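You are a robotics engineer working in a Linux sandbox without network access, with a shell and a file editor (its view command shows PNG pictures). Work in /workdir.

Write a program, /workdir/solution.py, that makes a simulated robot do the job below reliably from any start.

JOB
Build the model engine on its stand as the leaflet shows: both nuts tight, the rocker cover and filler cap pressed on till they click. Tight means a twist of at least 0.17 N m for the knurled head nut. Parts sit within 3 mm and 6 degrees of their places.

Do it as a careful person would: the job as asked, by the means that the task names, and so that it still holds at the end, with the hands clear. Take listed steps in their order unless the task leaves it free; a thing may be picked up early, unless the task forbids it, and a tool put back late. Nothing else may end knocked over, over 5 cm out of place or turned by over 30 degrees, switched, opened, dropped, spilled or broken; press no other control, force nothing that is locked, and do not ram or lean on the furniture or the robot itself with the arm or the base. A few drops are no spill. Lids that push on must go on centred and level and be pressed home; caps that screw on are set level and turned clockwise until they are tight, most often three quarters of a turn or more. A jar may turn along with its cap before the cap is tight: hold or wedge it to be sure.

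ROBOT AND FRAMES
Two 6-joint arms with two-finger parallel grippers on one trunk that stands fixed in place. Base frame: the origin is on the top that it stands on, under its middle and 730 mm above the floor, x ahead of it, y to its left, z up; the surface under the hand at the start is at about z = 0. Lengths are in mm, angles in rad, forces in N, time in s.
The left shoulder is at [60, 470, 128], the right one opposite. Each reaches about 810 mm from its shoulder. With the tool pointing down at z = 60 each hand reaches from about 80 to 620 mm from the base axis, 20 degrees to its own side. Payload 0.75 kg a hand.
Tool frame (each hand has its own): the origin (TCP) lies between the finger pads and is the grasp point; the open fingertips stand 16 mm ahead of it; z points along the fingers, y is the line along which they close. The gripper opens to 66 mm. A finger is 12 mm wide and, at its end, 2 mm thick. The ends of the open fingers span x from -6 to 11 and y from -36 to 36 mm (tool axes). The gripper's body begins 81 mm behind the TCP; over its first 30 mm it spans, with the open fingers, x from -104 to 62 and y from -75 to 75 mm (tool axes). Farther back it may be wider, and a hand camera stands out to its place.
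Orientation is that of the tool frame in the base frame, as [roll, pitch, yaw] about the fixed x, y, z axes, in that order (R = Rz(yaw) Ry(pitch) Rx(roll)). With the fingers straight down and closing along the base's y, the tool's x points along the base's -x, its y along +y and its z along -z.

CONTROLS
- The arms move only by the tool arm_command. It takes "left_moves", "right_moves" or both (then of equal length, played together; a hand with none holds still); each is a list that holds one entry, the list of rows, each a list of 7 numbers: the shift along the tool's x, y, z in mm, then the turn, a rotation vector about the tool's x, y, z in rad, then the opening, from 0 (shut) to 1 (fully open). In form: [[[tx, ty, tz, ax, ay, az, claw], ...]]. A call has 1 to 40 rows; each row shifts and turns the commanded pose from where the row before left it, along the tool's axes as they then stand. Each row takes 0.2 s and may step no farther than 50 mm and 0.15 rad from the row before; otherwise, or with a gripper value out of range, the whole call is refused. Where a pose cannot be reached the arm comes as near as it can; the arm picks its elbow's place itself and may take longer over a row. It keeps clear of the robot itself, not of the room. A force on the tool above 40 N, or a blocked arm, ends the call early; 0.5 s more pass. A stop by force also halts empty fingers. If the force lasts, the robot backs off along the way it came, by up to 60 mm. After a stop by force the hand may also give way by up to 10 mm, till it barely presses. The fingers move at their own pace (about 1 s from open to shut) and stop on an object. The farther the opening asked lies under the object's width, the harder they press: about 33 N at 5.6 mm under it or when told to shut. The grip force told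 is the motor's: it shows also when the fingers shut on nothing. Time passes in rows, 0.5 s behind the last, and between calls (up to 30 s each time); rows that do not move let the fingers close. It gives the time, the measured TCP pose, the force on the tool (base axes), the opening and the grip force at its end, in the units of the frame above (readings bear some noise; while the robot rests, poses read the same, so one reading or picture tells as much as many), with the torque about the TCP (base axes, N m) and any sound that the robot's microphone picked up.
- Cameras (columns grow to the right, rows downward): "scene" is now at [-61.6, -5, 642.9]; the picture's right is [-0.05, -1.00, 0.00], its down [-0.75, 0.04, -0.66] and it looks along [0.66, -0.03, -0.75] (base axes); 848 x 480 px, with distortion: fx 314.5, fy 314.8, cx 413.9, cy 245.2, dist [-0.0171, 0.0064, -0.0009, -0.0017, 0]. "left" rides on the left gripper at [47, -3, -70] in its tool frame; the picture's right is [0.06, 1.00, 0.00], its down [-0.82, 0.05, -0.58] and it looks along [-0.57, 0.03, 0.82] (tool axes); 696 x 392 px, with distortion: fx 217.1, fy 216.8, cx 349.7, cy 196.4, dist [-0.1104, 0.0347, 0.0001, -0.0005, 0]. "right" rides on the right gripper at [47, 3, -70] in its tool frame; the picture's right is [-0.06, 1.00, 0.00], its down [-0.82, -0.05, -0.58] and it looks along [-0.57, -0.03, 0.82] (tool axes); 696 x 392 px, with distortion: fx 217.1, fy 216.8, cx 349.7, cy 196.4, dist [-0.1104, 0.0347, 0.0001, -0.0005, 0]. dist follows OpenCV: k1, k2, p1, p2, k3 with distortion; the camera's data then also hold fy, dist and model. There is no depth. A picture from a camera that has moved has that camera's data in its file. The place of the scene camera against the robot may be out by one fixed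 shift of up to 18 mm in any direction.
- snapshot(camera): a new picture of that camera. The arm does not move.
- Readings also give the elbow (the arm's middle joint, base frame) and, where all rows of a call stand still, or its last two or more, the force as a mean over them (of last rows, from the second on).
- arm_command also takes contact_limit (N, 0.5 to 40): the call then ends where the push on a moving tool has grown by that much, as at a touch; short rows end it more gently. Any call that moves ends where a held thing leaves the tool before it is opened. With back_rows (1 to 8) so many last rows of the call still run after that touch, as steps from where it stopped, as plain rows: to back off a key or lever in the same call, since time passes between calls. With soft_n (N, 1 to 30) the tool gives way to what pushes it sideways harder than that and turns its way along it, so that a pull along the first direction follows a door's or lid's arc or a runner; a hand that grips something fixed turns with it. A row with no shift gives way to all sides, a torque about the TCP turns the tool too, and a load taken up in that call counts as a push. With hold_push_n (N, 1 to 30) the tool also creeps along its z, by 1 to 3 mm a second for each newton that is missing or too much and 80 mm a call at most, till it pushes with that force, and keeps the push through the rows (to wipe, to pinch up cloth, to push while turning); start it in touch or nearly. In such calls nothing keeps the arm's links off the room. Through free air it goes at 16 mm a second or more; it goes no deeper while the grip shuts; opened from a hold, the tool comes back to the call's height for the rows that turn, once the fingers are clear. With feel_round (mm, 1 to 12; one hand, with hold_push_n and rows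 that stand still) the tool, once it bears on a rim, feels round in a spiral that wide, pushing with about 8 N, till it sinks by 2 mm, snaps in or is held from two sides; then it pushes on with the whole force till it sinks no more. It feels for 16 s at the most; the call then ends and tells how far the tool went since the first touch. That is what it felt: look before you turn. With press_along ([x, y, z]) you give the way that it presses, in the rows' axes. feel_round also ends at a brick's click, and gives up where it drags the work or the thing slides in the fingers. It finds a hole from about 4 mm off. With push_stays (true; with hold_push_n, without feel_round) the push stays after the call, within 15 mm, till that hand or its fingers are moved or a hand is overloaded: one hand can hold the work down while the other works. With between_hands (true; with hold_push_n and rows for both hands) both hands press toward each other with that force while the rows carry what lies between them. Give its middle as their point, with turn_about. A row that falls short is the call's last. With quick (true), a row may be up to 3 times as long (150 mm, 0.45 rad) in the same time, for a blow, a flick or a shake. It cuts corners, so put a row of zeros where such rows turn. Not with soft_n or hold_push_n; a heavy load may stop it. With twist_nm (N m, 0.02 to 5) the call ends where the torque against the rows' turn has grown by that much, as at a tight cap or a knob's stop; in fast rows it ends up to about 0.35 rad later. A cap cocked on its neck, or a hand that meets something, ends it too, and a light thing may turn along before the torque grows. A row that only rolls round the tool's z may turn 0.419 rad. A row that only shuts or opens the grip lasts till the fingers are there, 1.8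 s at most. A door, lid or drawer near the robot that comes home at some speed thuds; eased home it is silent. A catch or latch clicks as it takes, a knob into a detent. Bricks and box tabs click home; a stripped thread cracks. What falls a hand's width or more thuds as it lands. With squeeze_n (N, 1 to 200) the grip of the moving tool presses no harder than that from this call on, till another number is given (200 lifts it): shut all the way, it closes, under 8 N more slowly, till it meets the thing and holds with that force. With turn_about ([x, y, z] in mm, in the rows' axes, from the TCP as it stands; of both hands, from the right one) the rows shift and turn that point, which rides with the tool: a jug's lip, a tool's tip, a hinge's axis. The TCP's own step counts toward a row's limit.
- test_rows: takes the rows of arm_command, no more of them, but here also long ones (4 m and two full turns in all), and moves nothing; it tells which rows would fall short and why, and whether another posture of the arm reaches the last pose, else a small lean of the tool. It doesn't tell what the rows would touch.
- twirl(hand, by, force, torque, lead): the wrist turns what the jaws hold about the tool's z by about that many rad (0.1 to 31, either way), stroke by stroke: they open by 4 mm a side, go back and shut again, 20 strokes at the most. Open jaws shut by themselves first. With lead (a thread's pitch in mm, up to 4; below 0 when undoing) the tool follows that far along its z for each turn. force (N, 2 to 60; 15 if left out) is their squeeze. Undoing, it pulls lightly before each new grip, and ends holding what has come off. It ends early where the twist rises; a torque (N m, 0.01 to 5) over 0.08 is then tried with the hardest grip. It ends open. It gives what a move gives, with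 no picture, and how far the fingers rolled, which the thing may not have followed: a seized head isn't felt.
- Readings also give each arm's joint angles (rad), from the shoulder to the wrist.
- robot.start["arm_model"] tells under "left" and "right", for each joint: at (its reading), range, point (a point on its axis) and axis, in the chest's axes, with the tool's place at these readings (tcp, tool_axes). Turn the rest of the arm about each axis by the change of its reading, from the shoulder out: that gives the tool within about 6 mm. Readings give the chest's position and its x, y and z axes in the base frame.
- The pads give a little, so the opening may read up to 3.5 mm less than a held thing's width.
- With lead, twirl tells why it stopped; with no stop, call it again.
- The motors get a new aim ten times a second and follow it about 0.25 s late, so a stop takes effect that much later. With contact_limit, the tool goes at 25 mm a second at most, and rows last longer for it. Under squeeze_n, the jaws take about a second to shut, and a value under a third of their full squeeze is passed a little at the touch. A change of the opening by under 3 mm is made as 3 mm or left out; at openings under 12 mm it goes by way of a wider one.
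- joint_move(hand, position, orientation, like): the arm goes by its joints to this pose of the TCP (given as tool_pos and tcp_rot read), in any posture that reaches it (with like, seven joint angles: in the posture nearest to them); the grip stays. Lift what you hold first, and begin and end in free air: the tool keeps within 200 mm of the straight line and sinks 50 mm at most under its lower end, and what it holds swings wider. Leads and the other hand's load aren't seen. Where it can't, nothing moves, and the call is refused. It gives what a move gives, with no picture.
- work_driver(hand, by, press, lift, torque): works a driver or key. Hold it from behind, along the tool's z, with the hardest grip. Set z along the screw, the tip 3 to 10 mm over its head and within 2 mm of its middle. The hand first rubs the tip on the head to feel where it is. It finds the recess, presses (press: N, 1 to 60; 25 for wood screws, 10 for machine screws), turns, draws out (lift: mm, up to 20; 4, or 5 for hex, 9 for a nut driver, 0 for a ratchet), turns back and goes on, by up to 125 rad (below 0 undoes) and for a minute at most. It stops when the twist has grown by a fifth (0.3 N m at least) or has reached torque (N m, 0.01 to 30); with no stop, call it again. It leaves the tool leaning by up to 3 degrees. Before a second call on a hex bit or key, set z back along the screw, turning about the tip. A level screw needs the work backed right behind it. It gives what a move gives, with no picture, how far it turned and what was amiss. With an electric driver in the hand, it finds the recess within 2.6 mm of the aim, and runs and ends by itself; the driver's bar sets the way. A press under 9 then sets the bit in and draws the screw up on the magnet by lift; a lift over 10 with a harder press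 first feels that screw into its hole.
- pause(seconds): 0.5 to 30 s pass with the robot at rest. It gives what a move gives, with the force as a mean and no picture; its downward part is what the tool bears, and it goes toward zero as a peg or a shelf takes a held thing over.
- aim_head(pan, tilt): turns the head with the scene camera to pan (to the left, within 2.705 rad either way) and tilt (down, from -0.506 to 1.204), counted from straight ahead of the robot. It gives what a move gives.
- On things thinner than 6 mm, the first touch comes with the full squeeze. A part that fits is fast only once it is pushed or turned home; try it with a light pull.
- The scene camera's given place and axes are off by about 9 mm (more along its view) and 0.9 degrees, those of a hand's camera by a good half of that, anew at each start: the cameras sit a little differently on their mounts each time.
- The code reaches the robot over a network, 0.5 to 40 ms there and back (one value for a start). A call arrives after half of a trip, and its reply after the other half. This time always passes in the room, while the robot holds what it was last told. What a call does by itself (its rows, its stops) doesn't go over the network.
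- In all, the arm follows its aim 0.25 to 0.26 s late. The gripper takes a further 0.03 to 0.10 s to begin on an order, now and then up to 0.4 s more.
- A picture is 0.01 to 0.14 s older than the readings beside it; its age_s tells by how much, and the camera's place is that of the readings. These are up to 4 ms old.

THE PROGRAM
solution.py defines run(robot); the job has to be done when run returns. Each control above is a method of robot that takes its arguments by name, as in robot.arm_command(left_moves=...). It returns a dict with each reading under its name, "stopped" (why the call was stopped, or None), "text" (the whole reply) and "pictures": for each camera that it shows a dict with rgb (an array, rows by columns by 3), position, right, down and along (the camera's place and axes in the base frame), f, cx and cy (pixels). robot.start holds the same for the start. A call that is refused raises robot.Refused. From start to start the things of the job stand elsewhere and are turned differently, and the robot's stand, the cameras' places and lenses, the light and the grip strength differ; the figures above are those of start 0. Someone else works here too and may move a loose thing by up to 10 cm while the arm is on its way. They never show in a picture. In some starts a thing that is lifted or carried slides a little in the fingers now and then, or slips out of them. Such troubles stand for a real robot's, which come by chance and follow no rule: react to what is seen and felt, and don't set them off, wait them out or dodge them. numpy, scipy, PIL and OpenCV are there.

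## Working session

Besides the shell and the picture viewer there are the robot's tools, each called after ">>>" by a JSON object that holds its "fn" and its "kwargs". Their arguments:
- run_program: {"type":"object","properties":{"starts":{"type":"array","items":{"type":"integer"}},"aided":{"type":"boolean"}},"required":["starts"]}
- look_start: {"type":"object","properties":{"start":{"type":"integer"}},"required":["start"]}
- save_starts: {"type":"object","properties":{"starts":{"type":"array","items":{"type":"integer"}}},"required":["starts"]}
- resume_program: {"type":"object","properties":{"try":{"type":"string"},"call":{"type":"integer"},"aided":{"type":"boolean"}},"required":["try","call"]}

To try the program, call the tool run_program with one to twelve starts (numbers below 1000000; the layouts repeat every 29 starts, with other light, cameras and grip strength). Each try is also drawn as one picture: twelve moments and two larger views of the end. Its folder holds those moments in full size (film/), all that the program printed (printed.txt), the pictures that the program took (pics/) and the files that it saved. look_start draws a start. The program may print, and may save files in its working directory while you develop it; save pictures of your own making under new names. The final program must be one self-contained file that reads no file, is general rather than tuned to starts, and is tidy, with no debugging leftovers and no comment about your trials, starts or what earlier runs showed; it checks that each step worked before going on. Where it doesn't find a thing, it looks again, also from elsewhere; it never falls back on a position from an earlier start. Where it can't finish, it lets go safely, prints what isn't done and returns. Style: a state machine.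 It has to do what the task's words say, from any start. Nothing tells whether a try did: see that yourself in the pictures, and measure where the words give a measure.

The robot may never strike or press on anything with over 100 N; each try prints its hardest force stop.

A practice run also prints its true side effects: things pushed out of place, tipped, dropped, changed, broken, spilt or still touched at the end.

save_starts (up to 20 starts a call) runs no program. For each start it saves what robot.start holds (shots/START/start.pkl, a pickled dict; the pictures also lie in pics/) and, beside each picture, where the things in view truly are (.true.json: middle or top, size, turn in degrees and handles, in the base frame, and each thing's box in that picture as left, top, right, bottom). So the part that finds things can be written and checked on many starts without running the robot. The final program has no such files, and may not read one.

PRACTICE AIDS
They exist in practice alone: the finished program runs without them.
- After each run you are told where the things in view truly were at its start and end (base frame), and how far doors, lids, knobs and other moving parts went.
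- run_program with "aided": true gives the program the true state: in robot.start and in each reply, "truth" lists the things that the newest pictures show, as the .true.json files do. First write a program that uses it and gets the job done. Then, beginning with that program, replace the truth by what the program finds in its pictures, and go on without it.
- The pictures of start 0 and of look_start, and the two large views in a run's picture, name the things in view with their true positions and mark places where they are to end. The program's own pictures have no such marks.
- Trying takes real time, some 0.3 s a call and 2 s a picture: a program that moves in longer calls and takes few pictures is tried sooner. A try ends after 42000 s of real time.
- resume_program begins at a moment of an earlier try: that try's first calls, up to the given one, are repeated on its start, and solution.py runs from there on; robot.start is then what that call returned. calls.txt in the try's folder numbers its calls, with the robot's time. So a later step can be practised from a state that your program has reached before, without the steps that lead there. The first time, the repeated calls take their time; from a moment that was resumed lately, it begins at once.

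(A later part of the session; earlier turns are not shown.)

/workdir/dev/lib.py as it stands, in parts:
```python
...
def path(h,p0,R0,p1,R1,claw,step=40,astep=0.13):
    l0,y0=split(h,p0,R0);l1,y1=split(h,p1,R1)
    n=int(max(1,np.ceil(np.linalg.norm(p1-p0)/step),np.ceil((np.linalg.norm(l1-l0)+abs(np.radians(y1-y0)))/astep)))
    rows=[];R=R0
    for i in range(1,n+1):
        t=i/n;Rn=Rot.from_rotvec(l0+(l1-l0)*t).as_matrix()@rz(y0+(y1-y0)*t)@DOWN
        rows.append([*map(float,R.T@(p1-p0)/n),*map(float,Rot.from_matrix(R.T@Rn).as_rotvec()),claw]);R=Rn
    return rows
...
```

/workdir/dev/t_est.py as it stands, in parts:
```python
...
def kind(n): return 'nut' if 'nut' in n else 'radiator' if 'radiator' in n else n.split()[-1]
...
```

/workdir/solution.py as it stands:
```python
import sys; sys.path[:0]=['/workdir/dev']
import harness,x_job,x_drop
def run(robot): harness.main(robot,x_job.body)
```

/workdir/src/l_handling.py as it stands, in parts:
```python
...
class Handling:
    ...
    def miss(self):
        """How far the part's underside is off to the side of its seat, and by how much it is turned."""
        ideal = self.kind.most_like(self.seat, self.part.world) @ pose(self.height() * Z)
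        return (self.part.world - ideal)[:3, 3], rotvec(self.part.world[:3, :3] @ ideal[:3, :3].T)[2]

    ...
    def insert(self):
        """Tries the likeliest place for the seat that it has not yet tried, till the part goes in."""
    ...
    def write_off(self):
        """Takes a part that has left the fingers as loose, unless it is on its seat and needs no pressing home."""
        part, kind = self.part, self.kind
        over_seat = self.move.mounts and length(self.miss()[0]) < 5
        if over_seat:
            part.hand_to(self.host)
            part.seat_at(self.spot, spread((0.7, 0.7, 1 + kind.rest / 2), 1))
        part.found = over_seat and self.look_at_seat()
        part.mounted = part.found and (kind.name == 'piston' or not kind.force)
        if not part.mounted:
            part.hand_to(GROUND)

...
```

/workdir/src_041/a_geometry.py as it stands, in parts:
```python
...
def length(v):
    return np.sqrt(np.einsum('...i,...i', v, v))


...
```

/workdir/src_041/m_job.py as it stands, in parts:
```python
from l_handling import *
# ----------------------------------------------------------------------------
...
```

```bash
cd /workdir && cat > /tmp/e.py <<'E'
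import sys;sys.path.insert(0,'/workdir/dev');from sub import *
sub('l_handling',"""        part.mounted = part.found and (kind.name == 'piston' or not kind.force)
""","""        part.mounted = part.found and length(self.miss()[0]) < 3 and (kind.name == 'piston' or not kind.force)
""")
E
python3 /tmp/e.py; python3 dev/build.py final; cp solution.py /workdir/solution_043.py.bak
```

```text
lines 2821 unused [] long []
```

>>> {"fn": "run_program", "kwargs": {"starts": [200,201,202,203,204,205,206,207,208,209,210,211]}}

```text
start 200: the program ran to its end; ended at 1227 s after 964 calls; force stops 0; side effects: none; picture: runs/043_start200/film.png
truly, at the start (base frame, mm): engine display stand middle [362.0, -39.0, 70.0], turned -90.0 degrees; model engine block middle [463.0, 96.0, 30.0], turned 86.0 degrees; model piston middle [303.0, 182.0, 21.0], turned -160.0 degrees; model piston middle [243.0, 259.0, 21.0], turned -155.0 degrees; model piston middle [462.0, 225.0, 21.0], turned 145.0 degrees; model head gasket middle [392.0, 165.0, 19.0], turned -90.0 degrees; model cylinder head middle [461.0, -252.0, 28.0], turned -90.0 degrees; model air cleaner middle [271.0, -227.0, 18.0], turned 59.0 degrees; model exhaust stack middle [437.0, -425.0, 39.0], turned -2.0 degrees; model radiator core middle [452.0, 283.0, 54.0], turned -90.0 degrees; model oil filter middle [210.0, 171.0, 26.0], turned 34.0 degrees; knurled head nut middle [260.0, 116.0, 16.0], turned -149.0 degrees; knurled head nut middle [248.0, 3.0, 16.0], turned -48.0 degrees; model rocker cover middle [216.0, -343.0, 21.0], turned -48.0 degrees; model filler cap middle [373.0, -238.0, 16.0], turned 26.0 degrees; engine project board middle [362.0, -47.0, 12.0], turned -90.0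 degrees
truly, at the end (base frame, mm): engine display stand middle [363.0, -43.0, 70.0], turned -93.0 degrees; model engine block middle [363.0, -52.0, 74.0], turned 88.0 degrees; model head gasket middle [363.0, -50.0, 96.0], turned -93.0 degrees; model cylinder head middle [366.0, -52.0, 116.0], turned -93.0 degrees; model air cleaner middle [406.0, -54.0, 134.0], turned 27.0 degrees; model exhaust stack middle [323.0, -78.0, 143.0], turned 32.0 degrees; model radiator core middle [368.0, 46.0, 70.0], turned -93.0 degrees; model oil filter middle [323.0, 2.0, 42.0], turned -59.0 degrees; knurled head nut middle [360.0, -107.0, 124.0], turned -167.0 degrees; knurled head nut middle [365.0, 5.0, 124.0], turned -77.0 degrees; model rocker cover middle [362.0, -52.0, 129.0], turned 88.0 degrees; model filler cap middle [362.0, -52.0, 141.0], turned 38.0 degrees; silicone tub middle [647.0, 443.0, 50.0], turned -76.0 degrees; yellow resin bottle middle [677.0, -477.0, 63.0], turned -98.0 degrees; teal resin bottle middle [647.0, -572.0, 63.0], turned -118.0 degrees; engine project board middle [362.0, -47.0, 12.0], turned -90.0 degrees
The engine is built.

start 201: the program ran to its end; ended at 1007 s after 939 calls; force stops 0; side effects: none; picture: runs/043_start201/film.png
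truly, at the start (base frame, mm): engine display stand middle [352.0, -41.0, 70.0], turned -91.0 degrees; model engine block middle [469.0, 162.0, 30.0], turned -91.0 degrees; model piston middle [261.0, 198.0, 21.0], turned 138.0 degrees; model piston middle [202.0, 81.0, 21.0], turned 127.0 degrees; model piston middle [239.0, 138.0, 21.0], turned 31.0 degrees; model piston middle [271.0, 321.0, 21.0], turned -174.0 degrees; model head gasket middle [384.0, 163.0, 19.0], turned -91.0 degrees; model cylinder head middle [449.0, -255.0, 28.0], turned -91.0 degrees; model air cleaner middle [248.0, -34.0, 18.0], turned 9.0 degrees; model exhaust stack middle [498.0, -386.0, 39.0], turned -120.0 degrees; model radiator core middle [445.0, 280.0, 54.0], turned -91.0 degrees; model oil filter middle [258.0, 63.0, 26.0], turned -97.0 degrees; knurled head nut middle [230.0, -391.0, 16.0], turned 25.0 degrees; knurled head nut middle [394.0, -428.0, 16.0], turned -147.0 degrees; model rocker cover middle [205.0, -311.0, 21.0], turned -135.0 degrees; model filler cap middle [230.0, 18.0, 16.0], turned -104.0 degrees
truly, at the end (base frame, mm): engine display stand middle [351.0, -40.0, 70.0], turned -90.0 degrees; model engine block middle [352.0, -48.0, 74.0], turned 90.0 degrees; model head gasket middle [351.0, -48.0, 96.0], turned -90.0 degrees; model cylinder head middle [355.0, -48.0, 116.0], turned -90.0 degrees; model air cleaner middle [395.0, -48.0, 134.0], turned 40.0 degrees; model exhaust stack middle [313.0, -76.0, 143.0], turned -150.0 degrees; model radiator core middle [351.0, 48.0, 70.0], turned -90.0 degrees; model oil filter middle [310.0, 4.0, 42.0], turned -143.0 degrees; knurled head nut middle [352.0, 8.0, 124.0], turned 109.0 degrees; knurled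 head nut middle [351.0, -104.0, 124.0], turned -155.0 degrees; model rocker cover middle [351.0, -48.0, 129.0], turned -90.0 degrees; model filler cap middle [351.0, -48.0, 141.0], turned -179.0 degrees; silicone tub middle [647.0, 443.0, 50.0], turned -76.0 degrees; engine project board middle [352.0, -49.0, 12.0], turned -91.0 degrees; yellow resin bottle middle [677.0, -477.0, 63.0], turned -98.0 degrees; teal resin bottle middle [647.0, -572.0, 63.0], turned -118.0 degrees
The engine is built.

start 202: the program ran to its end; ended at 1364 s after 1231 calls; force stops 0; side effects: none; picture: runs/043_start202/film.png
truly, at the start (base frame, mm): engine display stand middle [266.0, -49.0, 70.0], turned 56.0 degrees; model engine block middle [462.0, 157.0, 30.0], turned -89.0 degrees; model piston middle [281.0, 311.0, 21.0], turned -34.0 degrees; model piston middle [379.0, 349.0, 12.0], turned 155.0 degrees; model piston middle [229.0, 343.0, 10.0], turned -171.0 degrees; model piston middle [267.0, 137.0, 21.0], turned 104.0 degrees; model head gasket middle [377.0, 155.0, 19.0], turned -89.0 degrees; model cylinder head middle [456.0, -260.0, 28.0], turned -89.0 degrees; model air cleaner middle [487.0, -399.0, 18.0], turned 178.0 degrees; model exhaust stack middle [300.0, -286.0, 39.0], turned 177.0 degrees; model radiator core middle [434.0, 274.0, 54.0], turned -89.0 degrees; model oil filter middle [234.0, 182.0, 26.0], turned 9.0 degrees; knurled head nut middle [301.0, -406.0, 16.0], turned 41.0 degrees; knurled head nut middle [351.0, -361.0, 16.0], turned -129.0 degrees; model rocker cover middle [354.0, -238.0, 21.0], turned -89.0 degrees; model filler cap middle [394.0, -429.0, 16.0], turned -24.0 degrees
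truly, at the end (base frame, mm): engine display stand middle [267.0, -52.0, 70.0], turned 54.0 degrees; model engine block middle [272.0, -45.0, 74.0], turned 54.0 degrees; model piston middle [294.0, -15.0, 83.0], turned -114.0 degrees; model piston middle [265.0, -55.0, 75.0], turned 90.0 degrees; model piston middle [250.0, -75.0, 82.0], turned 36.0 degrees; model piston middle [280.0, -35.0, 75.0], turned -3.0 degrees; model head gasket middle [272.0, -45.0, 96.0], turned -126.0 degrees; model cylinder head middle [269.0, -43.0, 116.0], turned 54.0 degrees; model air cleaner middle [237.0, -19.0, 134.0], turned -86.0 degrees; model exhaust stack middle [319.0, -45.0, 143.0], turned -144.0 degrees; model radiator core middle [214.0, -124.0, 70.0], turned 54.0 degrees; model oil filter middle [275.0, -112.0, 42.0], turned 78.0 degrees; knurled head nut middle [238.0, -91.0, 124.0], turned 83.0 degrees; knurled head nut middle [304.0, 0.0, 124.0], turned -83.0 degrees; model rocker cover middle [272.0, -45.0, 129.0], turned -126.0 degrees; model filler cap middle [272.0, -45.0, 141.0], turned 27.0 degrees
Setback: the radiator would not go onto its seat
Setback: the radiator would not go onto its seat
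Setback: the arm fell short
The engine is built.

start 203: the program ran to its end; ended at 991 s after 959 calls; force stops 0; side effects: none; picture: runs/043_start203/film.png
truly, at the start (base frame, mm): engine display stand middle [251.0, -35.0, 70.0], turned 23.0 degrees; model engine block middle [455.0, 153.0, 30.0], turned -90.0 degrees; model piston middle [228.0, 156.0, 21.0], turned -90.0 degrees; model piston middle [249.0, 97.0, 21.0], turned 94.0 degrees; model piston middle [537.0, 340.0, 12.0], turned -63.0 degrees; model piston middle [295.0, 154.0, 21.0], turned 113.0 degrees; model head gasket middle [370.0, 153.0, 19.0], turned -90.0 degrees; model cylinder head middle [439.0, -264.0, 28.0], turned -90.0 degrees; model air cleaner middle [488.0, -399.0, 18.0], turned -121.0 degrees; model exhaust stack middle [334.0, -250.0, 39.0], turned -57.0 degrees; model radiator core middle [430.0, 271.0, 54.0], turned -90.0 degrees; model oil filter middle [199.0, 209.0, 26.0], turned 88.0 degrees; knurled head nut middle [214.0, -359.0, 16.0], turned 41.0 degrees; knurled head nut middle [317.0, -192.0, 16.0], turned -154.0 degrees; model rocker cover middle [300.0, -396.0, 21.0], turned 31.0 degrees; model filler cap middle [253.0, -299.0, 16.0], turned 89.0 degrees
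truly, at the end (base frame, mm): engine display stand middle [253.0, -40.0, 70.0], turned 20.0 degrees; model engine block middle [261.0, -37.0, 74.0], turned 20.0 degrees; model piston middle [296.0, -24.0, 82.0], turned -173.0 degrees; model piston middle [273.0, -33.0, 75.0], turned 58.0 degrees; model piston middle [226.0, -50.0, 82.0], turned 108.0 degrees; model piston middle [249.0, -42.0, 75.0], turned 165.0 degrees; model head gasket middle [261.0, -37.0, 96.0], turned -160.0 degrees; model cylinder head middle [259.0, -34.0, 116.0], turned 20.0 degrees; model air cleaner middle [246.0, 4.0, 134.0], turned -69.0 degrees; model exhaust stack middle [300.0, -63.0, 143.0], turned -39.0 degrees; model radiator core middle [170.0, -71.0, 70.0], turned 20.0 degrees; model oil filter middle [227.0, -95.0, 42.0], turned 140.0 degrees; knurled head nut middle [208.0, -57.0, 124.0], turned 70.0 degrees; knurled head nut middle [313.0, -18.0, 124.0], turned -179.0 degrees; model rocker cover middle [261.0, -37.0, 129.0], turned 20.0 degrees; model filler cap middle [261.0, -37.0, 141.0], turned 125.0 degrees
The engine is built.

start 204: the program ran to its end; ended at 1153 s after 1067 calls; force stops 0; side effects: none; picture: runs/043_start204/film.png
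truly, at the start (base frame, mm): engine display stand middle [362.0, -39.0, 70.0], turned -90.0 degrees; model engine block middle [477.0, 165.0, 30.0], turned -90.0 degrees; model piston middle [538.0, 208.0, 12.0], turned 149.0 degrees; model piston middle [246.0, 354.0, 10.0], turned 3.0 degrees; model piston middle [462.0, 353.0, 10.0], turned 179.0 degrees; model piston middle [206.0, 103.0, 21.0], turned -42.0 degrees; model head gasket middle [392.0, 165.0, 19.0], turned -90.0 degrees; model cylinder head middle [461.0, -252.0, 28.0], turned -90.0 degrees; model air cleaner middle [353.0, -255.0, 18.0], turned 146.0 degrees; model exhaust stack middle [335.0, -387.0, 39.0], turned -18.0 degrees; model radiator core middle [452.0, 283.0, 54.0], turned -90.0 degrees; model oil filter middle [288.0, 197.0, 26.0], turned 82.0 degrees; knurled head nut middle [242.0, -359.0, 16.0], turned 175.0 degrees; knurled head nut middle [380.0, -359.0, 16.0], turned -161.0 degrees; model rocker cover middle [234.0, -62.0, 21.0], turned -122.0 degrees; model filler cap middle [500.0, -445.0, 7.0], turned -148.0 degrees
truly, at the end (base frame, mm): engine display stand middle [369.0, -35.0, 70.0], turned -85.0 degrees; model engine block middle [370.0, -43.0, 74.0], turned -85.0 degrees; model head gasket middle [370.0, -42.0, 96.0], turned -85.0 degrees; model cylinder head middle [373.0, -42.0, 116.0], turned -85.0 degrees; model air cleaner middle [414.0, -38.0, 134.0], turned 131.0 degrees; model exhaust stack middle [334.0, -74.0, 143.0], turned 34.0 degrees; model radiator core middle [360.0, 53.0, 70.0], turned -85.0 degrees; model oil filter middle [323.0, 5.0, 42.0], turned -50.0 degrees; knurled head nut middle [364.0, 13.0, 124.0], turned -148.0 degrees; knurled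 head nut middle [374.0, -99.0, 124.0], turned -119.0 degrees; model rocker cover middle [370.0, -42.0, 129.0], turned -85.0 degrees; model filler cap middle [370.0, -42.0, 141.0], turned -22.0 degrees; silicone tub middle [647.0, 443.0, 50.0], turned -76.0 degrees; yellow resin bottle middle [677.0, -477.0, 63.0], turned -98.0 degrees; engine project board middle [362.0, -47.0, 12.0], turned -90.0 degrees; teal resin bottle middle [647.0, -572.0, 63.0], turned -118.0 degrees
The engine is built.

start 205: the program ran to its end; ended at 1215 s after 1218 calls; force stops 0; side effects: none; picture: runs/043_start205/film.png
truly, at the start (base frame, mm): engine display stand middle [261.0, -163.0, 69.0], turned -6.0 degrees; model engine block middle [477.0, 165.0, 30.0], turned -90.0 degrees; model piston middle [207.0, 18.0, 21.0], turned 165.0 degrees; model piston middle [232.0, -45.0, 21.0], turned -72.0 degrees; model piston middle [223.0, 285.0, 21.0], turned -176.0 degrees; model piston middle [271.0, 306.0, 21.0], turned 178.0 degrees; model head gasket middle [392.0, 165.0, 19.0], turned -90.0 degrees; model cylinder head middle [461.0, -252.0, 28.0], turned -90.0 degrees; model air cleaner middle [295.0, -361.0, 18.0], turned 63.0 degrees; model exhaust stack middle [387.0, -274.0, 39.0], turned 19.0 degrees; model radiator core middle [452.0, 283.0, 54.0], turned -90.0 degrees; model oil filter middle [264.0, 108.0, 26.0], turned 72.0 degrees; knurled head nut middle [396.0, -458.0, 7.0], turned -106.0 degrees; knurled head nut middle [336.0, -281.0, 16.0], turned 149.0 degrees; model rocker cover middle [210.0, -301.0, 21.0], turned -17.0 degrees; model filler cap middle [470.0, -378.0, 16.0], turned 121.0 degrees
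truly, at the end (base frame, mm): engine display stand middle [243.0, -107.0, 69.0], turned -29.0 degrees; model engine block middle [250.0, -110.0, 73.0], turned -29.0 degrees; model head gasket middle [249.0, -111.0, 95.0], turned 151.0 degrees; model cylinder head middle [250.0, -108.0, 115.0], turned -29.0 degrees; model air cleaner middle [269.0, -72.0, 133.0], turned 108.0 degrees; model exhaust stack middle [254.0, -157.0, 142.0], turned 64.0 degrees; model radiator core middle [165.0, -65.0, 67.0], turned -28.0 degrees; model oil filter middle [185.0, -122.0, 40.0], turned 89.0 degrees; knurled head nut middle [298.0, -137.0, 124.0], turned 103.0 degrees; knurled head nut middle [200.0, -84.0, 122.0], turned -160.0 degrees; model rocker cover middle [248.0, -111.0, 128.0], turned 152.0 degrees; model filler cap middle [248.0, -111.0, 140.0], turned 168.0 degrees; yellow resin bottle middle [677.0, -477.0, 63.0], turned -98.0 degrees; silicone tub middle [647.0, 443.0, 50.0], turned -76.0 degrees; teal resin bottle middle [647.0, -572.0, 63.0], turned -118.0 degrees; engine project board middle [362.0, -47.0, 12.0], turned -90.0 degrees
The engine is built.

start 206: the program ran to its end; ended at 3604 s after 1644 calls; force stops 0; side effects: cylinder head broken; picture: runs/043_start206/film.png
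truly, at the start (base frame, mm): engine display stand middle [369.0, 9.0, 70.0], turned -172.0 degrees; model engine block middle [469.0, 160.0, 30.0], turned -90.0 degrees; model piston middle [245.0, 139.0, 21.0], turned 84.0 degrees; model piston middle [267.0, 264.0, 21.0], turned 144.0 degrees; model piston middle [508.0, 283.0, 21.0], turned -93.0 degrees; model piston middle [424.0, 352.0, 12.0], turned 82.0 degrees; model head gasket middle [384.0, 160.0, 19.0], turned -90.0 degrees; model cylinder head middle [454.0, -257.0, 28.0], turned -90.0 degrees; model air cleaner middle [272.0, -395.0, 18.0], turned -105.0 degrees; model exhaust stack middle [257.0, -315.0, 39.0], turned 117.0 degrees; model radiator core middle [444.0, 278.0, 54.0], turned -90.0 degrees; model oil filter middle [379.0, 352.0, 17.0], turned 121.0 degrees; knurled head nut middle [433.0, -418.0, 16.0], turned 9.0 degrees; knurled head nut middle [374.0, -168.0, 16.0], turned -173.0 degrees; model rocker cover middle [201.0, -320.0, 21.0], turned 103.0 degrees; model filler cap middle [211.0, -40.0, 16.0], turned -85.0 degrees
truly, at the end (base frame, mm): engine display stand middle [357.0, -29.0, 70.0], turned 172.0 degrees; model engine block middle [350.0, -28.0, 74.0], turned 171.0 degrees; model piston middle [313.0, -22.0, 83.0], turned 137.0 degrees; model head gasket middle [350.0, -28.0, 96.0], turned -9.0 degrees; model cylinder head middle [-8554.0, 8943.0, -60711.0], turned 171.0 degrees; model air cleaner middle [272.0, -395.0, 18.0], turned -105.0 degrees; model exhaust stack middle [257.0, -315.0, 39.0], turned 117.0 degrees; model radiator core middle [445.0, -42.0, 70.0], turned -8.0 degrees; knurled head nut middle [433.0, -418.0, 16.0], turned 9.0 degrees; knurled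 head nut middle [374.0, -169.0, 16.0], turned -172.0 degrees; model rocker cover middle [201.0, -320.0, 21.0], turned 103.0 degrees; model filler cap middle [209.0, -41.0, 16.0], turned -85.0 degrees; engine project board middle [354.0, -53.0, 12.0], turned -90.0 degrees; silicone tub middle [647.0, 443.0, 50.0], turned -76.0 degrees; yellow resin bottle middle [677.0, -477.0, 63.0], turned -98.0 degrees; teal resin bottle middle [647.0, -572.0, 63.0], turned -118.0 degrees
Setback: stopped in row 18 (right hand): the held thing left the tool; the commanded pose is now the measured one
Setback: no head was found
Setback: no head was found
Setback: no head was found
Setback: no head was found
Setback: no head was found
Given up (no head was found). Not done: head, nut, nut, rocker cover, filler cap, exhaust stack, air cleaner

start 207: the program ran to its end; ended at 1302 s after 1153 calls; force stops 0; side effects: none; picture: runs/043_start207/film.png
truly, at the start (base frame, mm): engine display stand middle [352.0, -37.0, 70.0], turned -89.0 degrees; model engine block middle [462.0, 103.0, 30.0], turned -102.0 degrees; model piston middle [540.0, 292.0, 12.0], turned -35.0 degrees; model piston middle [202.0, -86.0, 21.0], turned 20.0 degrees; model piston middle [259.0, 329.0, 21.0], turned -45.0 degrees; model piston middle [505.0, 253.0, 21.0], turned 89.0 degrees; model head gasket middle [380.0, 168.0, 19.0], turned -89.0 degrees; model cylinder head middle [453.0, -249.0, 28.0], turned -89.0 degrees; model air cleaner middle [425.0, -430.0, 16.0], turned 118.0 degrees; model exhaust stack middle [296.0, -247.0, 39.0], turned -60.0 degrees; model radiator core middle [439.0, 286.0, 54.0], turned -89.0 degrees; model oil filter middle [206.0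, 268.0, 26.0], turned 94.0 degrees; knurled head nut middle [225.0, 2.0, 16.0], turned 129.0 degrees; knurled head nut middle [204.0, 80.0, 16.0], turned -25.0 degrees; model rocker cover middle [204.0, -304.0, 21.0], turned 104.0 degrees; model filler cap middle [358.0, -245.0, 16.0], turned -55.0 degrees
truly, at the end (base frame, mm): engine display stand middle [346.0, -37.0, 70.0], turned -91.0 degrees; model engine block middle [345.0, -45.0, 74.0], turned -91.0 degrees; model head gasket middle [345.0, -45.0, 96.0], turned -91.0 degrees; model cylinder head middle [349.0, -45.0, 116.0], turned -91.0 degrees; model air cleaner middle [389.0, -45.0, 134.0], turned -145.0 degrees; model exhaust stack middle [307.0, -72.0, 143.0], turned -44.0 degrees; model radiator core middle [347.0, 51.0, 70.0], turned -91.0 degrees; model oil filter middle [305.0, 7.0, 42.0], turned 148.0 degrees; knurled head nut middle [345.0, -101.0, 124.0], turned 46.0 degrees; knurled head nut middle [347.0, 11.0, 124.0], turned -48.0 degrees; model rocker cover middle [345.0, -45.0, 129.0], turned 89.0 degrees; model filler cap middle [345.0, -45.0, 141.0], turned -38.0 degrees; silicone tub middle [647.0, 443.0, 50.0], turned -76.0 degrees; yellow resin bottle middle [677.0, -477.0, 63.0], turned -98.0 degrees; teal resin bottle middle [647.0, -572.0, 63.0], turned -118.0 degrees; engine project board middle [352.0, -45.0, 12.0], turned -89.0 degrees
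The engine is built.

start 208: the program ran to its end; ended at 1119 s after 1077 calls; force stops 0; side effects: none; picture: runs/043_start208/film.png
truly, at the start (base frame, mm): engine display stand middle [259.0, -91.0, 69.0], turned -170.0 degrees; model engine block middle [433.0, -74.0, 30.0], turned 77.0 degrees; model piston middle [517.0, 294.0, 21.0], turned -101.0 degrees; model piston middle [374.0, 61.0, 21.0], turned -173.0 degrees; model piston middle [235.0, 20.0, 21.0], turned -78.0 degrees; model piston middle [243.0, 217.0, 21.0], turned 91.0 degrees; model head gasket middle [392.0, 165.0, 19.0], turned -90.0 degrees; model cylinder head middle [461.0, -252.0, 28.0], turned -90.0 degrees; model air cleaner middle [265.0, -386.0, 18.0], turned -114.0 degrees; model exhaust stack middle [382.0, -416.0, 39.0], turned -176.0 degrees; model radiator core middle [452.0, 283.0, 54.0], turned -90.0 degrees; model oil filter middle [302.0, 279.0, 26.0], turned 116.0 degrees; knurled head nut middle [247.0, 140.0, 16.0], turned -87.0 degrees; knurled head nut middle [517.0, -371.0, 16.0], turned 173.0 degrees; model rocker cover middle [269.0, -221.0, 21.0], turned 137.0 degrees; model filler cap middle [223.0, -332.0, 16.0], turned 22.0 degrees
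truly, at the end (base frame, mm): engine display stand middle [249.0, -87.0, 68.0], turned 179.0 degrees; model engine block middle [241.0, -87.0, 73.0], turned -1.0 degrees; model head gasket middle [241.0, -87.0, 95.0], turned 179.0 degrees; model cylinder head middle [240.0, -91.0, 115.0], turned 179.0 degrees; model air cleaner middle [239.0, -132.0, 133.0], turned -40.0 degrees; model exhaust stack middle [213.0, -49.0, 141.0], turned -119.0 degrees; model radiator core middle [338.0, -89.0, 70.0], turned -1.0 degrees; model oil filter middle [294.0, -47.0, 41.0], turned 87.0 degrees; knurled head nut middle [296.0, -88.0, 123.0], turned -93.0 degrees; knurled head nut middle [184.0, -86.0, 122.0], turned 145.0 degrees; model rocker cover middle [240.0, -88.0, 128.0], turned 179.0 degrees; model filler cap middle [240.0, -88.0, 139.0], turned 7.0 degrees; silicone tub middle [647.0, 443.0, 50.0], turned -76.0 degrees; yellow resin bottle middle [677.0, -477.0, 63.0], turned -98.0 degrees; teal resin bottle middle [647.0, -572.0, 63.0], turned -118.0 degrees; engine project board middle [362.0, -47.0, 12.0], turned -90.0 degrees
The engine is built.

start 209: the program ran to its end; ended at 1214 s after 1143 calls; force stops 0; side effects: none; picture: runs/043_start209/film.png
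truly, at the start (base frame, mm): engine display stand middle [334.0, -77.0, 70.0], turned -161.0 degrees; model engine block middle [477.0, 165.0, 30.0], turned -90.0 degrees; model piston middle [299.0, 362.0, 10.0], turned -180.0 degrees; model piston middle [552.0, 320.0, 10.0], turned -92.0 degrees; model piston middle [226.0, 147.0, 21.0], turned 65.0 degrees; model piston middle [321.0, 77.0, 21.0], turned -141.0 degrees; model head gasket middle [392.0, 165.0, 19.0], turned -90.0 degrees; model cylinder head middle [461.0, -252.0, 28.0], turned -90.0 degrees; model air cleaner middle [353.0, -308.0, 18.0], turned 86.0 degrees; model exhaust stack middle [222.0, -313.0, 39.0], turned 44.0 degrees; model radiator core middle [452.0, 283.0, 54.0], turned -90.0 degrees; model oil filter middle [228.0, 214.0, 26.0], turned 6.0 degrees; knurled head nut middle [270.0, -232.0, 16.0], turned 149.0 degrees; knurled head nut middle [418.0, -409.0, 16.0], turned -89.0 degrees; model rocker cover middle [308.0, -404.0, 21.0], turned -69.0 degrees; model filler cap middle [252.0, -396.0, 16.0], turned 131.0 degrees
truly, at the end (base frame, mm): engine display stand middle [309.0, -48.0, 70.0], turned 178.0 degrees; model engine block middle [301.0, -47.0, 74.0], turned -3.0 degrees; model piston middle [288.0, -47.0, 75.0], turned -48.0 degrees; model piston middle [263.0, -46.0, 82.0], turned 86.0 degrees; model piston middle [338.0, -49.0, 82.0], turned 109.0 degrees; model piston middle [313.0, -48.0, 75.0], turned -111.0 degrees; model head gasket middle [301.0, -47.0, 96.0], turned 177.0 degrees; model cylinder head middle [301.0, -51.0, 116.0], turned 178.0 degrees; model air cleaner middle [300.0, -92.0, 134.0], turned 158.0 degrees; model exhaust stack middle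 [275.0, -8.0, 143.0], turned 72.0 degrees; model radiator core middle [398.0, -51.0, 70.0], turned -2.0 degrees; model oil filter middle [355.0, -8.0, 42.0], turned -12.0 degrees; knurled head nut middle [357.0, -50.0, 124.0], turned 149.0 degrees; knurled head nut middle [245.0, -45.0, 124.0], turned -12.0 degrees; model rocker cover middle [302.0, -48.0, 129.0], turned -2.0 degrees; model filler cap middle [302.0, -48.0, 141.0], turned 175.0 degrees
The engine is built.

start 210: the program ran to its end; ended at 1181 s after 1146 calls; force stops 0; side effects: none; picture: runs/043_start210/film.png
truly, at the start (base frame, mm): engine display stand middle [376.0, -32.0, 70.0], turned -179.0 degrees; model engine block middle [471.0, 182.0, 30.0], turned 83.0 degrees; model piston middle [269.0, 78.0, 21.0], turned -140.0 degrees; model piston middle [229.0, 267.0, 21.0], turned 64.0 degrees; model piston middle [272.0, 287.0, 21.0], turned 75.0 degrees; model piston middle [510.0, 310.0, 21.0], turned 89.0 degrees; model head gasket middle [392.0, 165.0, 19.0], turned -90.0 degrees; model cylinder head middle [461.0, -252.0, 28.0], turned -90.0 degrees; model air cleaner middle [333.0, -349.0, 18.0], turned 170.0 degrees; model exhaust stack middle [269.0, -127.0, 39.0], turned 104.0 degrees; model radiator core middle [452.0, 283.0, 54.0], turned -90.0 degrees; model oil filter middle [176.0, 103.0, 10.0], turned -90.0 degrees; knurled head nut middle [299.0, -288.0, 16.0], turned -50.0 degrees; knurled head nut middle [304.0, -403.0, 16.0], turned -83.0 degrees; model rocker cover middle [360.0, -227.0, 21.0], turned -90.0 degrees; model filler cap middle [231.0, -71.0, 16.0], turned 108.0 degrees
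truly, at the end (base frame, mm): engine display stand middle [358.0, -51.0, 70.0], turned 164.0 degrees; model engine block middle [351.0, -49.0, 74.0], turned -16.0 degrees; model piston middle [339.0, -46.0, 75.0], turned 177.0 degrees; model piston middle [315.0, -39.0, 82.0], turned 95.0 degrees; model piston middle [363.0, -53.0, 76.0], turned 44.0 degrees; model piston middle [387.0, -60.0, 82.0], turned 75.0 degrees; model head gasket middle [350.0, -49.0, 96.0], turned 164.0 degrees; model cylinder head middle [349.0, -53.0, 116.0], turned 164.0 degrees; model air cleaner middle [338.0, -91.0, 134.0], turned -132.0 degrees; model exhaust stack middle [334.0, -5.0, 143.0], turned 116.0 degrees; model radiator core middle [444.0, -76.0, 70.0], turned -16.0 degrees; model oil filter middle [412.0, -23.0, 42.0], turned -61.0 degrees; knurled head nut middle [404.0, -65.0, 124.0], turned -45.0 degrees; knurled head nut middle [297.0, -33.0, 124.0], turned -52.0 degrees; model rocker cover middle [350.0, -49.0, 129.0], turned 164.0 degrees; model filler cap middle [350.0, -49.0, 141.0], turned 166.0 degrees
Setback: the arm fell short
Setback: the arm fell short
Setback: stopped in row 6 (left hand): the held thing left the tool; the commanded pose is now the measured one
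The engine is built.

start 211: the program ran to its end; ended at 1086 s after 1042 calls; force stops 0; side effects: none; picture: runs/043_start211/film.png
truly, at the start (base frame, mm): engine display stand middle [362.0, -39.0, 70.0], turned -90.0 degrees; model engine block middle [467.0, 125.0, 30.0], turned 85.0 degrees; model piston middle [403.0, 349.0, 12.0], turned 107.0 degrees; model piston middle [203.0, 161.0, 21.0], turned 36.0 degrees; model piston middle [465.0, 324.0, 21.0], turned 96.0 degrees; model piston middle [219.0, 260.0, 21.0], turned -129.0 degrees; model head gasket middle [392.0, 165.0, 19.0], turned -90.0 degrees; model cylinder head middle [461.0, -252.0, 28.0], turned -90.0 degrees; model air cleaner middle [236.0, -68.0, 18.0], turned 119.0 degrees; model exhaust stack middle [248.0, -338.0, 39.0], turned -129.0 degrees; model radiator core middle [452.0, 283.0, 54.0], turned -90.0 degrees; model oil filter middle [549.0, 289.0, 10.0], turned 103.0 degrees; knurled head nut middle [407.0, -351.0, 16.0], turned 11.0 degrees; knurled head nut middle [347.0, -220.0, 16.0], turned -17.0 degrees; model rocker cover middle [286.0, -394.0, 21.0], turned 2.0 degrees; model filler cap middle [455.0, -360.0, 16.0], turned 136.0 degrees
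truly, at the end (base frame, mm): engine display stand middle [362.0, -40.0, 70.0], turned -91.0 degrees; model engine block middle [362.0, -49.0, 74.0], turned 90.0 degrees; model head gasket middle [347.0, -30.0, 96.0], turned -102.0 degrees; model cylinder head middle [366.0, -48.0, 116.0], turned -91.0 degrees; model air cleaner middle [407.0, -48.0, 134.0], turned 73.0 degrees; model exhaust stack middle [324.0, -75.0, 143.0], turned -117.0 degrees; model radiator core middle [364.0, 48.0, 70.0], turned -91.0 degrees; model oil filter middle [321.0, 4.0, 42.0], turned -61.0 degrees; knurled head nut middle [362.0, -104.0, 124.0], turned -19.0 degrees; knurled head nut middle [363.0, 8.0, 124.0], turned -9.0 degrees; model rocker cover middle [363.0, -48.0, 129.0], turned 89.0 degrees; model filler cap middle [363.0, -48.0, 141.0], turned -165.0 degrees; silicone tub middle [647.0, 443.0, 50.0], turned -76.0 degrees; yellow resin bottle middle [677.0, -477.0, 63.0], turned -98.0 degrees; engine project board middle [362.0, -47.0, 12.0], turned -90.0 degrees; teal resin bottle middle [647.0, -572.0, 63.0], turned -118.0 degrees
The engine is built.
```

```bash
cd /workdir; for d in runs/043_*; do echo $d; cat $d/printed.txt | cut -c1-200; done
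```

```text
runs/043_start200
The engine is built.
runs/043_start201
The engine is built.
runs/043_start202
Setback: the radiator would not go onto its seat
Setback: the radiator would not go onto its seat
Setback: the arm fell short
The engine is built.
runs/043_start203
The engine is built.
runs/043_start204
The engine is built.
runs/043_start205
The engine is built.
runs/043_start206
Setback: stopped in row 18 (right hand): the held thing left the tool; the commanded pose is now the measured one
Setback: no head was found
Setback: no head was found
Setback: no head was found
Setback: no head was found
Setback: no head was found
Given up (no head was found). Not done: head, nut, nut, rocker cover, filler cap, exhaust stack, air cleaner
runs/043_start207
The engine is built.
runs/043_start208
The engine is built.
runs/043_start209
The engine is built.
runs/043_start210
Setback: the arm fell short
Setback: the arm fell short
Setback: stopped in row 6 (left hand): the held thing left the tool; the commanded pose is now the measured one
The engine is built.
runs/043_start211
The engine is built.
```

```bash
cd /workdir && ls runs/043_start211 | head; ls runs/043_start211/pics | wc -l; ls runs/043_start211/pics | head -8; head -20 runs/043_start211/calls.txt | cut -c1-220; cat dev/mont.py; df -h /workdir | tail -1
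```

```text
calls.txt
film
film.png
pics
printed.txt
solution.py
548
000_left.json
000_left.png
000_right.json
000_right.png
000_scene.json
000_scene.png
004_scene.json
004_scene.png
1 1.8 s joint_move
2 2.9 s joint_move
3 4.0 s aim_head
4 4.0 s snapshot
5 15.5 s arm_command
6 15.5 s snapshot
7 20.3 s arm_command
8 20.4 s snapshot
9 22.6 s arm_command
10 22.6 s snapshot
11 26.7 s arm_command
12 26.7 s snapshot
13 26.9 s snapshot
14 30.9 s arm_command
15 30.9 s snapshot
16 36.6 s arm_command
17 39.1 s arm_command
18 39.1 s snapshot
19 44.0 s arm_command
20 44.0 s snapshot
# mont.py RUN calls... [-s scale] [-c x0,y0,x1,y1] [-n cols]: montage of a run's pictures -> pics/a.png
import sys,glob,cv2,numpy as np
a=sys.argv[1:];opt={}
for k in('-s','-c','-n'):
    if k in a: i=a.index(k);opt[k]=a[i+1];del a[i:i+2]
ims=[]
L=[l.split() for l in open(f'/workdir/runs/{a[0]}/calls.txt')];snaps=[int(l[0]) for l in L if l[-1]=='snapshot']
F=sorted((f for f in glob.glob(f'/workdir/runs/{a[0]}/pics/*.png') if '/000_' not in f),key=lambda f:int(f.split('/')[-1].split('_')[0]));F=dict(zip(snaps[::-1],F[::-1]))
for n in a[1:]:
    for f in [F[int(n)]]:
        im=cv2.imread(f)
        if '-c' in opt: x0,y0,x1,y1=map(int,opt['-c'].split(','));im=im[y0:y1,x0:x1]
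        else: im=cv2.resize(im,(696,392))
        s=float(opt.get('-s',1));im=cv2.resize(im,None,fx=s,fy=s,interpolation=cv2.INTER_CUBIC if s>1 else cv2.INTER_AREA)
        cv2.putText(im,n+f.split('_')[-1][0],(4,14),0,.5,(0,255,255),1);ims.append(im)
c=int(opt.get('-n',2))
while len(ims)%c: ims.append(ims[0]*0)
cv2.imwrite('/workdir/pics/a.png',np.vstack([np.hstack(ims[i:i+c]) for i in range(0,len(ims),c)]))
/dev/vda        252G   18G   64G  22% /
```

View /workdir/runs/043_start211/film.png

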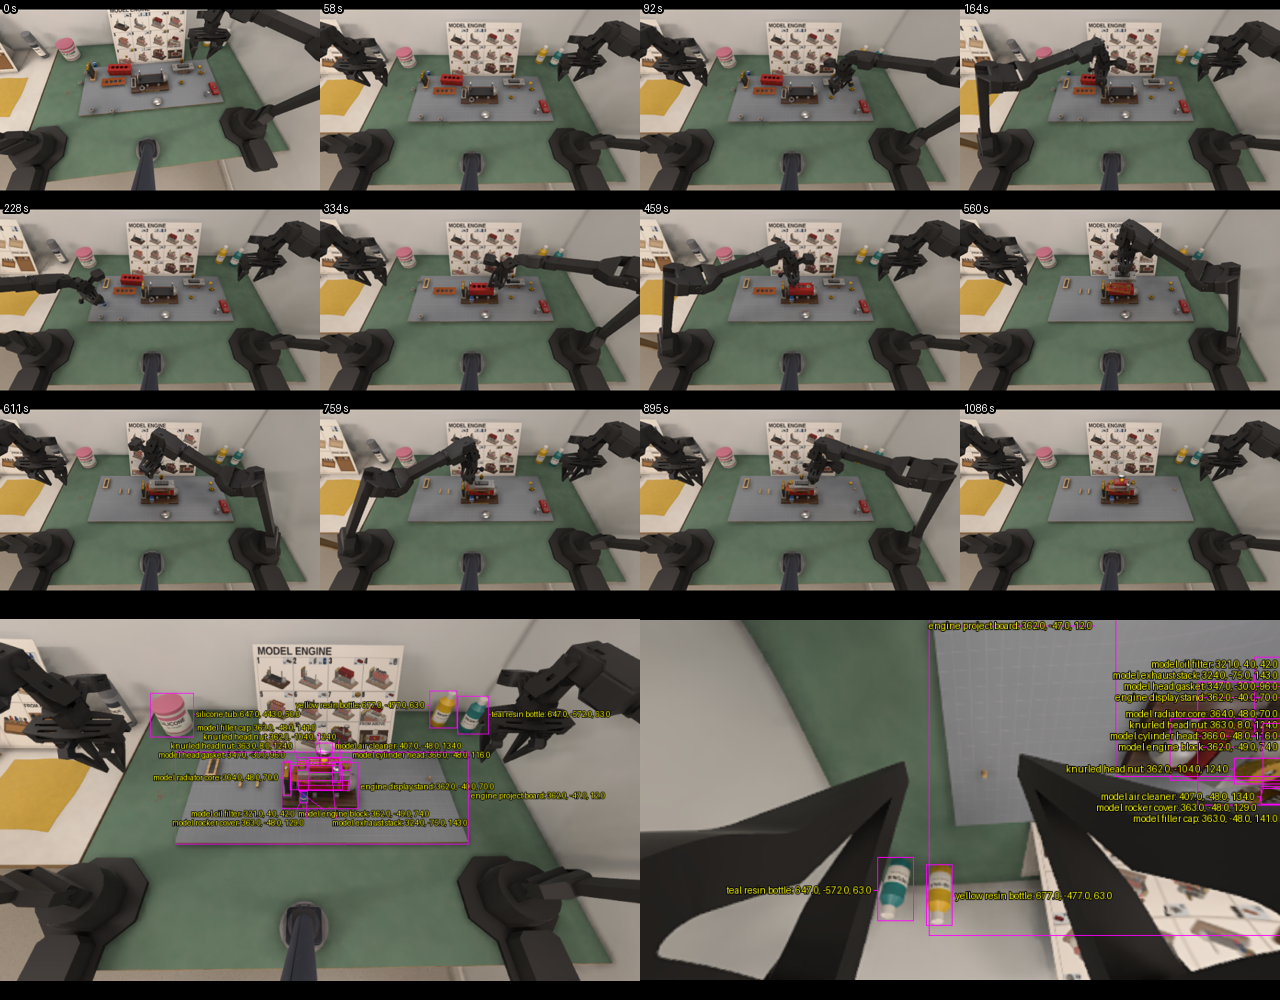

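```bash
cd /workdir && awk '$2>505 && $2<600' runs/043_start211/calls.txt | tr '\n' ';' | sed 's/arm_command/a/g; s/snapshot/SNAP/g; s/ s / /g'
```

```text
586 505.4 a;587 506.5 a;588 507.7 a;589 508.8 a;590 509.7 a;591 509.7 SNAP;592 509.8 SNAP;593 511.2 a;594 512.1 a;595 512.2 SNAP;596 513.6 a;597 513.6 SNAP;598 513.7 SNAP;599 513.8 test_rows;600 514.6 joint_move;601 515.9 a;602 515.9 SNAP;603 517.7 a;604 517.7 SNAP;605 519.8 a;606 519.8 SNAP;607 521.2 a;608 522.6 a;609 522.6 SNAP;610 522.7 SNAP;611 524.4 a;612 524.5 SNAP;613 526.2 a;614 526.3 SNAP;615 528.1 a;616 528.1 SNAP;617 529.9 a;618 529.9 SNAP;619 531.8 a;620 531.8 SNAP;621 533.6 a;622 533.6 SNAP;623 533.7 SNAP;624 534.9 a;625 539.0 a;626 539.0 SNAP;627 540.3 a;628 542.5 a;629 542.5 SNAP;630 546.4 a;631 550.2 a;632 550.2 SNAP;633 551.4 a;634 551.4 SNAP;635 552.8 a;636 552.8 SNAP;637 554.2 a;638 555.3 a;639 555.3 SNAP;640 557.1 a;641 557.1 SNAP;642 560.0 a;643 560.0 SNAP;644 560.1 SNAP;645 561.5 a;646 561.5 SNAP;647 563.1 a;648 563.1 SNAP;649 565.4 a;650 565.4 SNAP;651 566.6 a;652 567.7 a;653 567.7 SNAP;654 567.8 SNAP;655 569.6 a;656 569.6 SNAP;657 571.4 a;658 571.4 SNAP;659 572.6 a;660 573.8 a;661 574.7 a;662 574.7 SNAP;663 578.9 a;664 578.9 SNAP;665 583.1 a;666 583.1 SNAP;667 587.3 a;668 587.3 SNAP;669 588.9 a;670 590.0 a;671 591.2 a;672 592.3 a;673 592.3 SNAP;674 593.8 a;675 595.7 a;676 595.7 SNAP;
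```

```bash
cd /workdir && python3 dev/mont.py 043_start211 606 609 612 614 616 618 620 622 626 629 632 636 -n 3 -s 0.8
```

```text
(no output)
```

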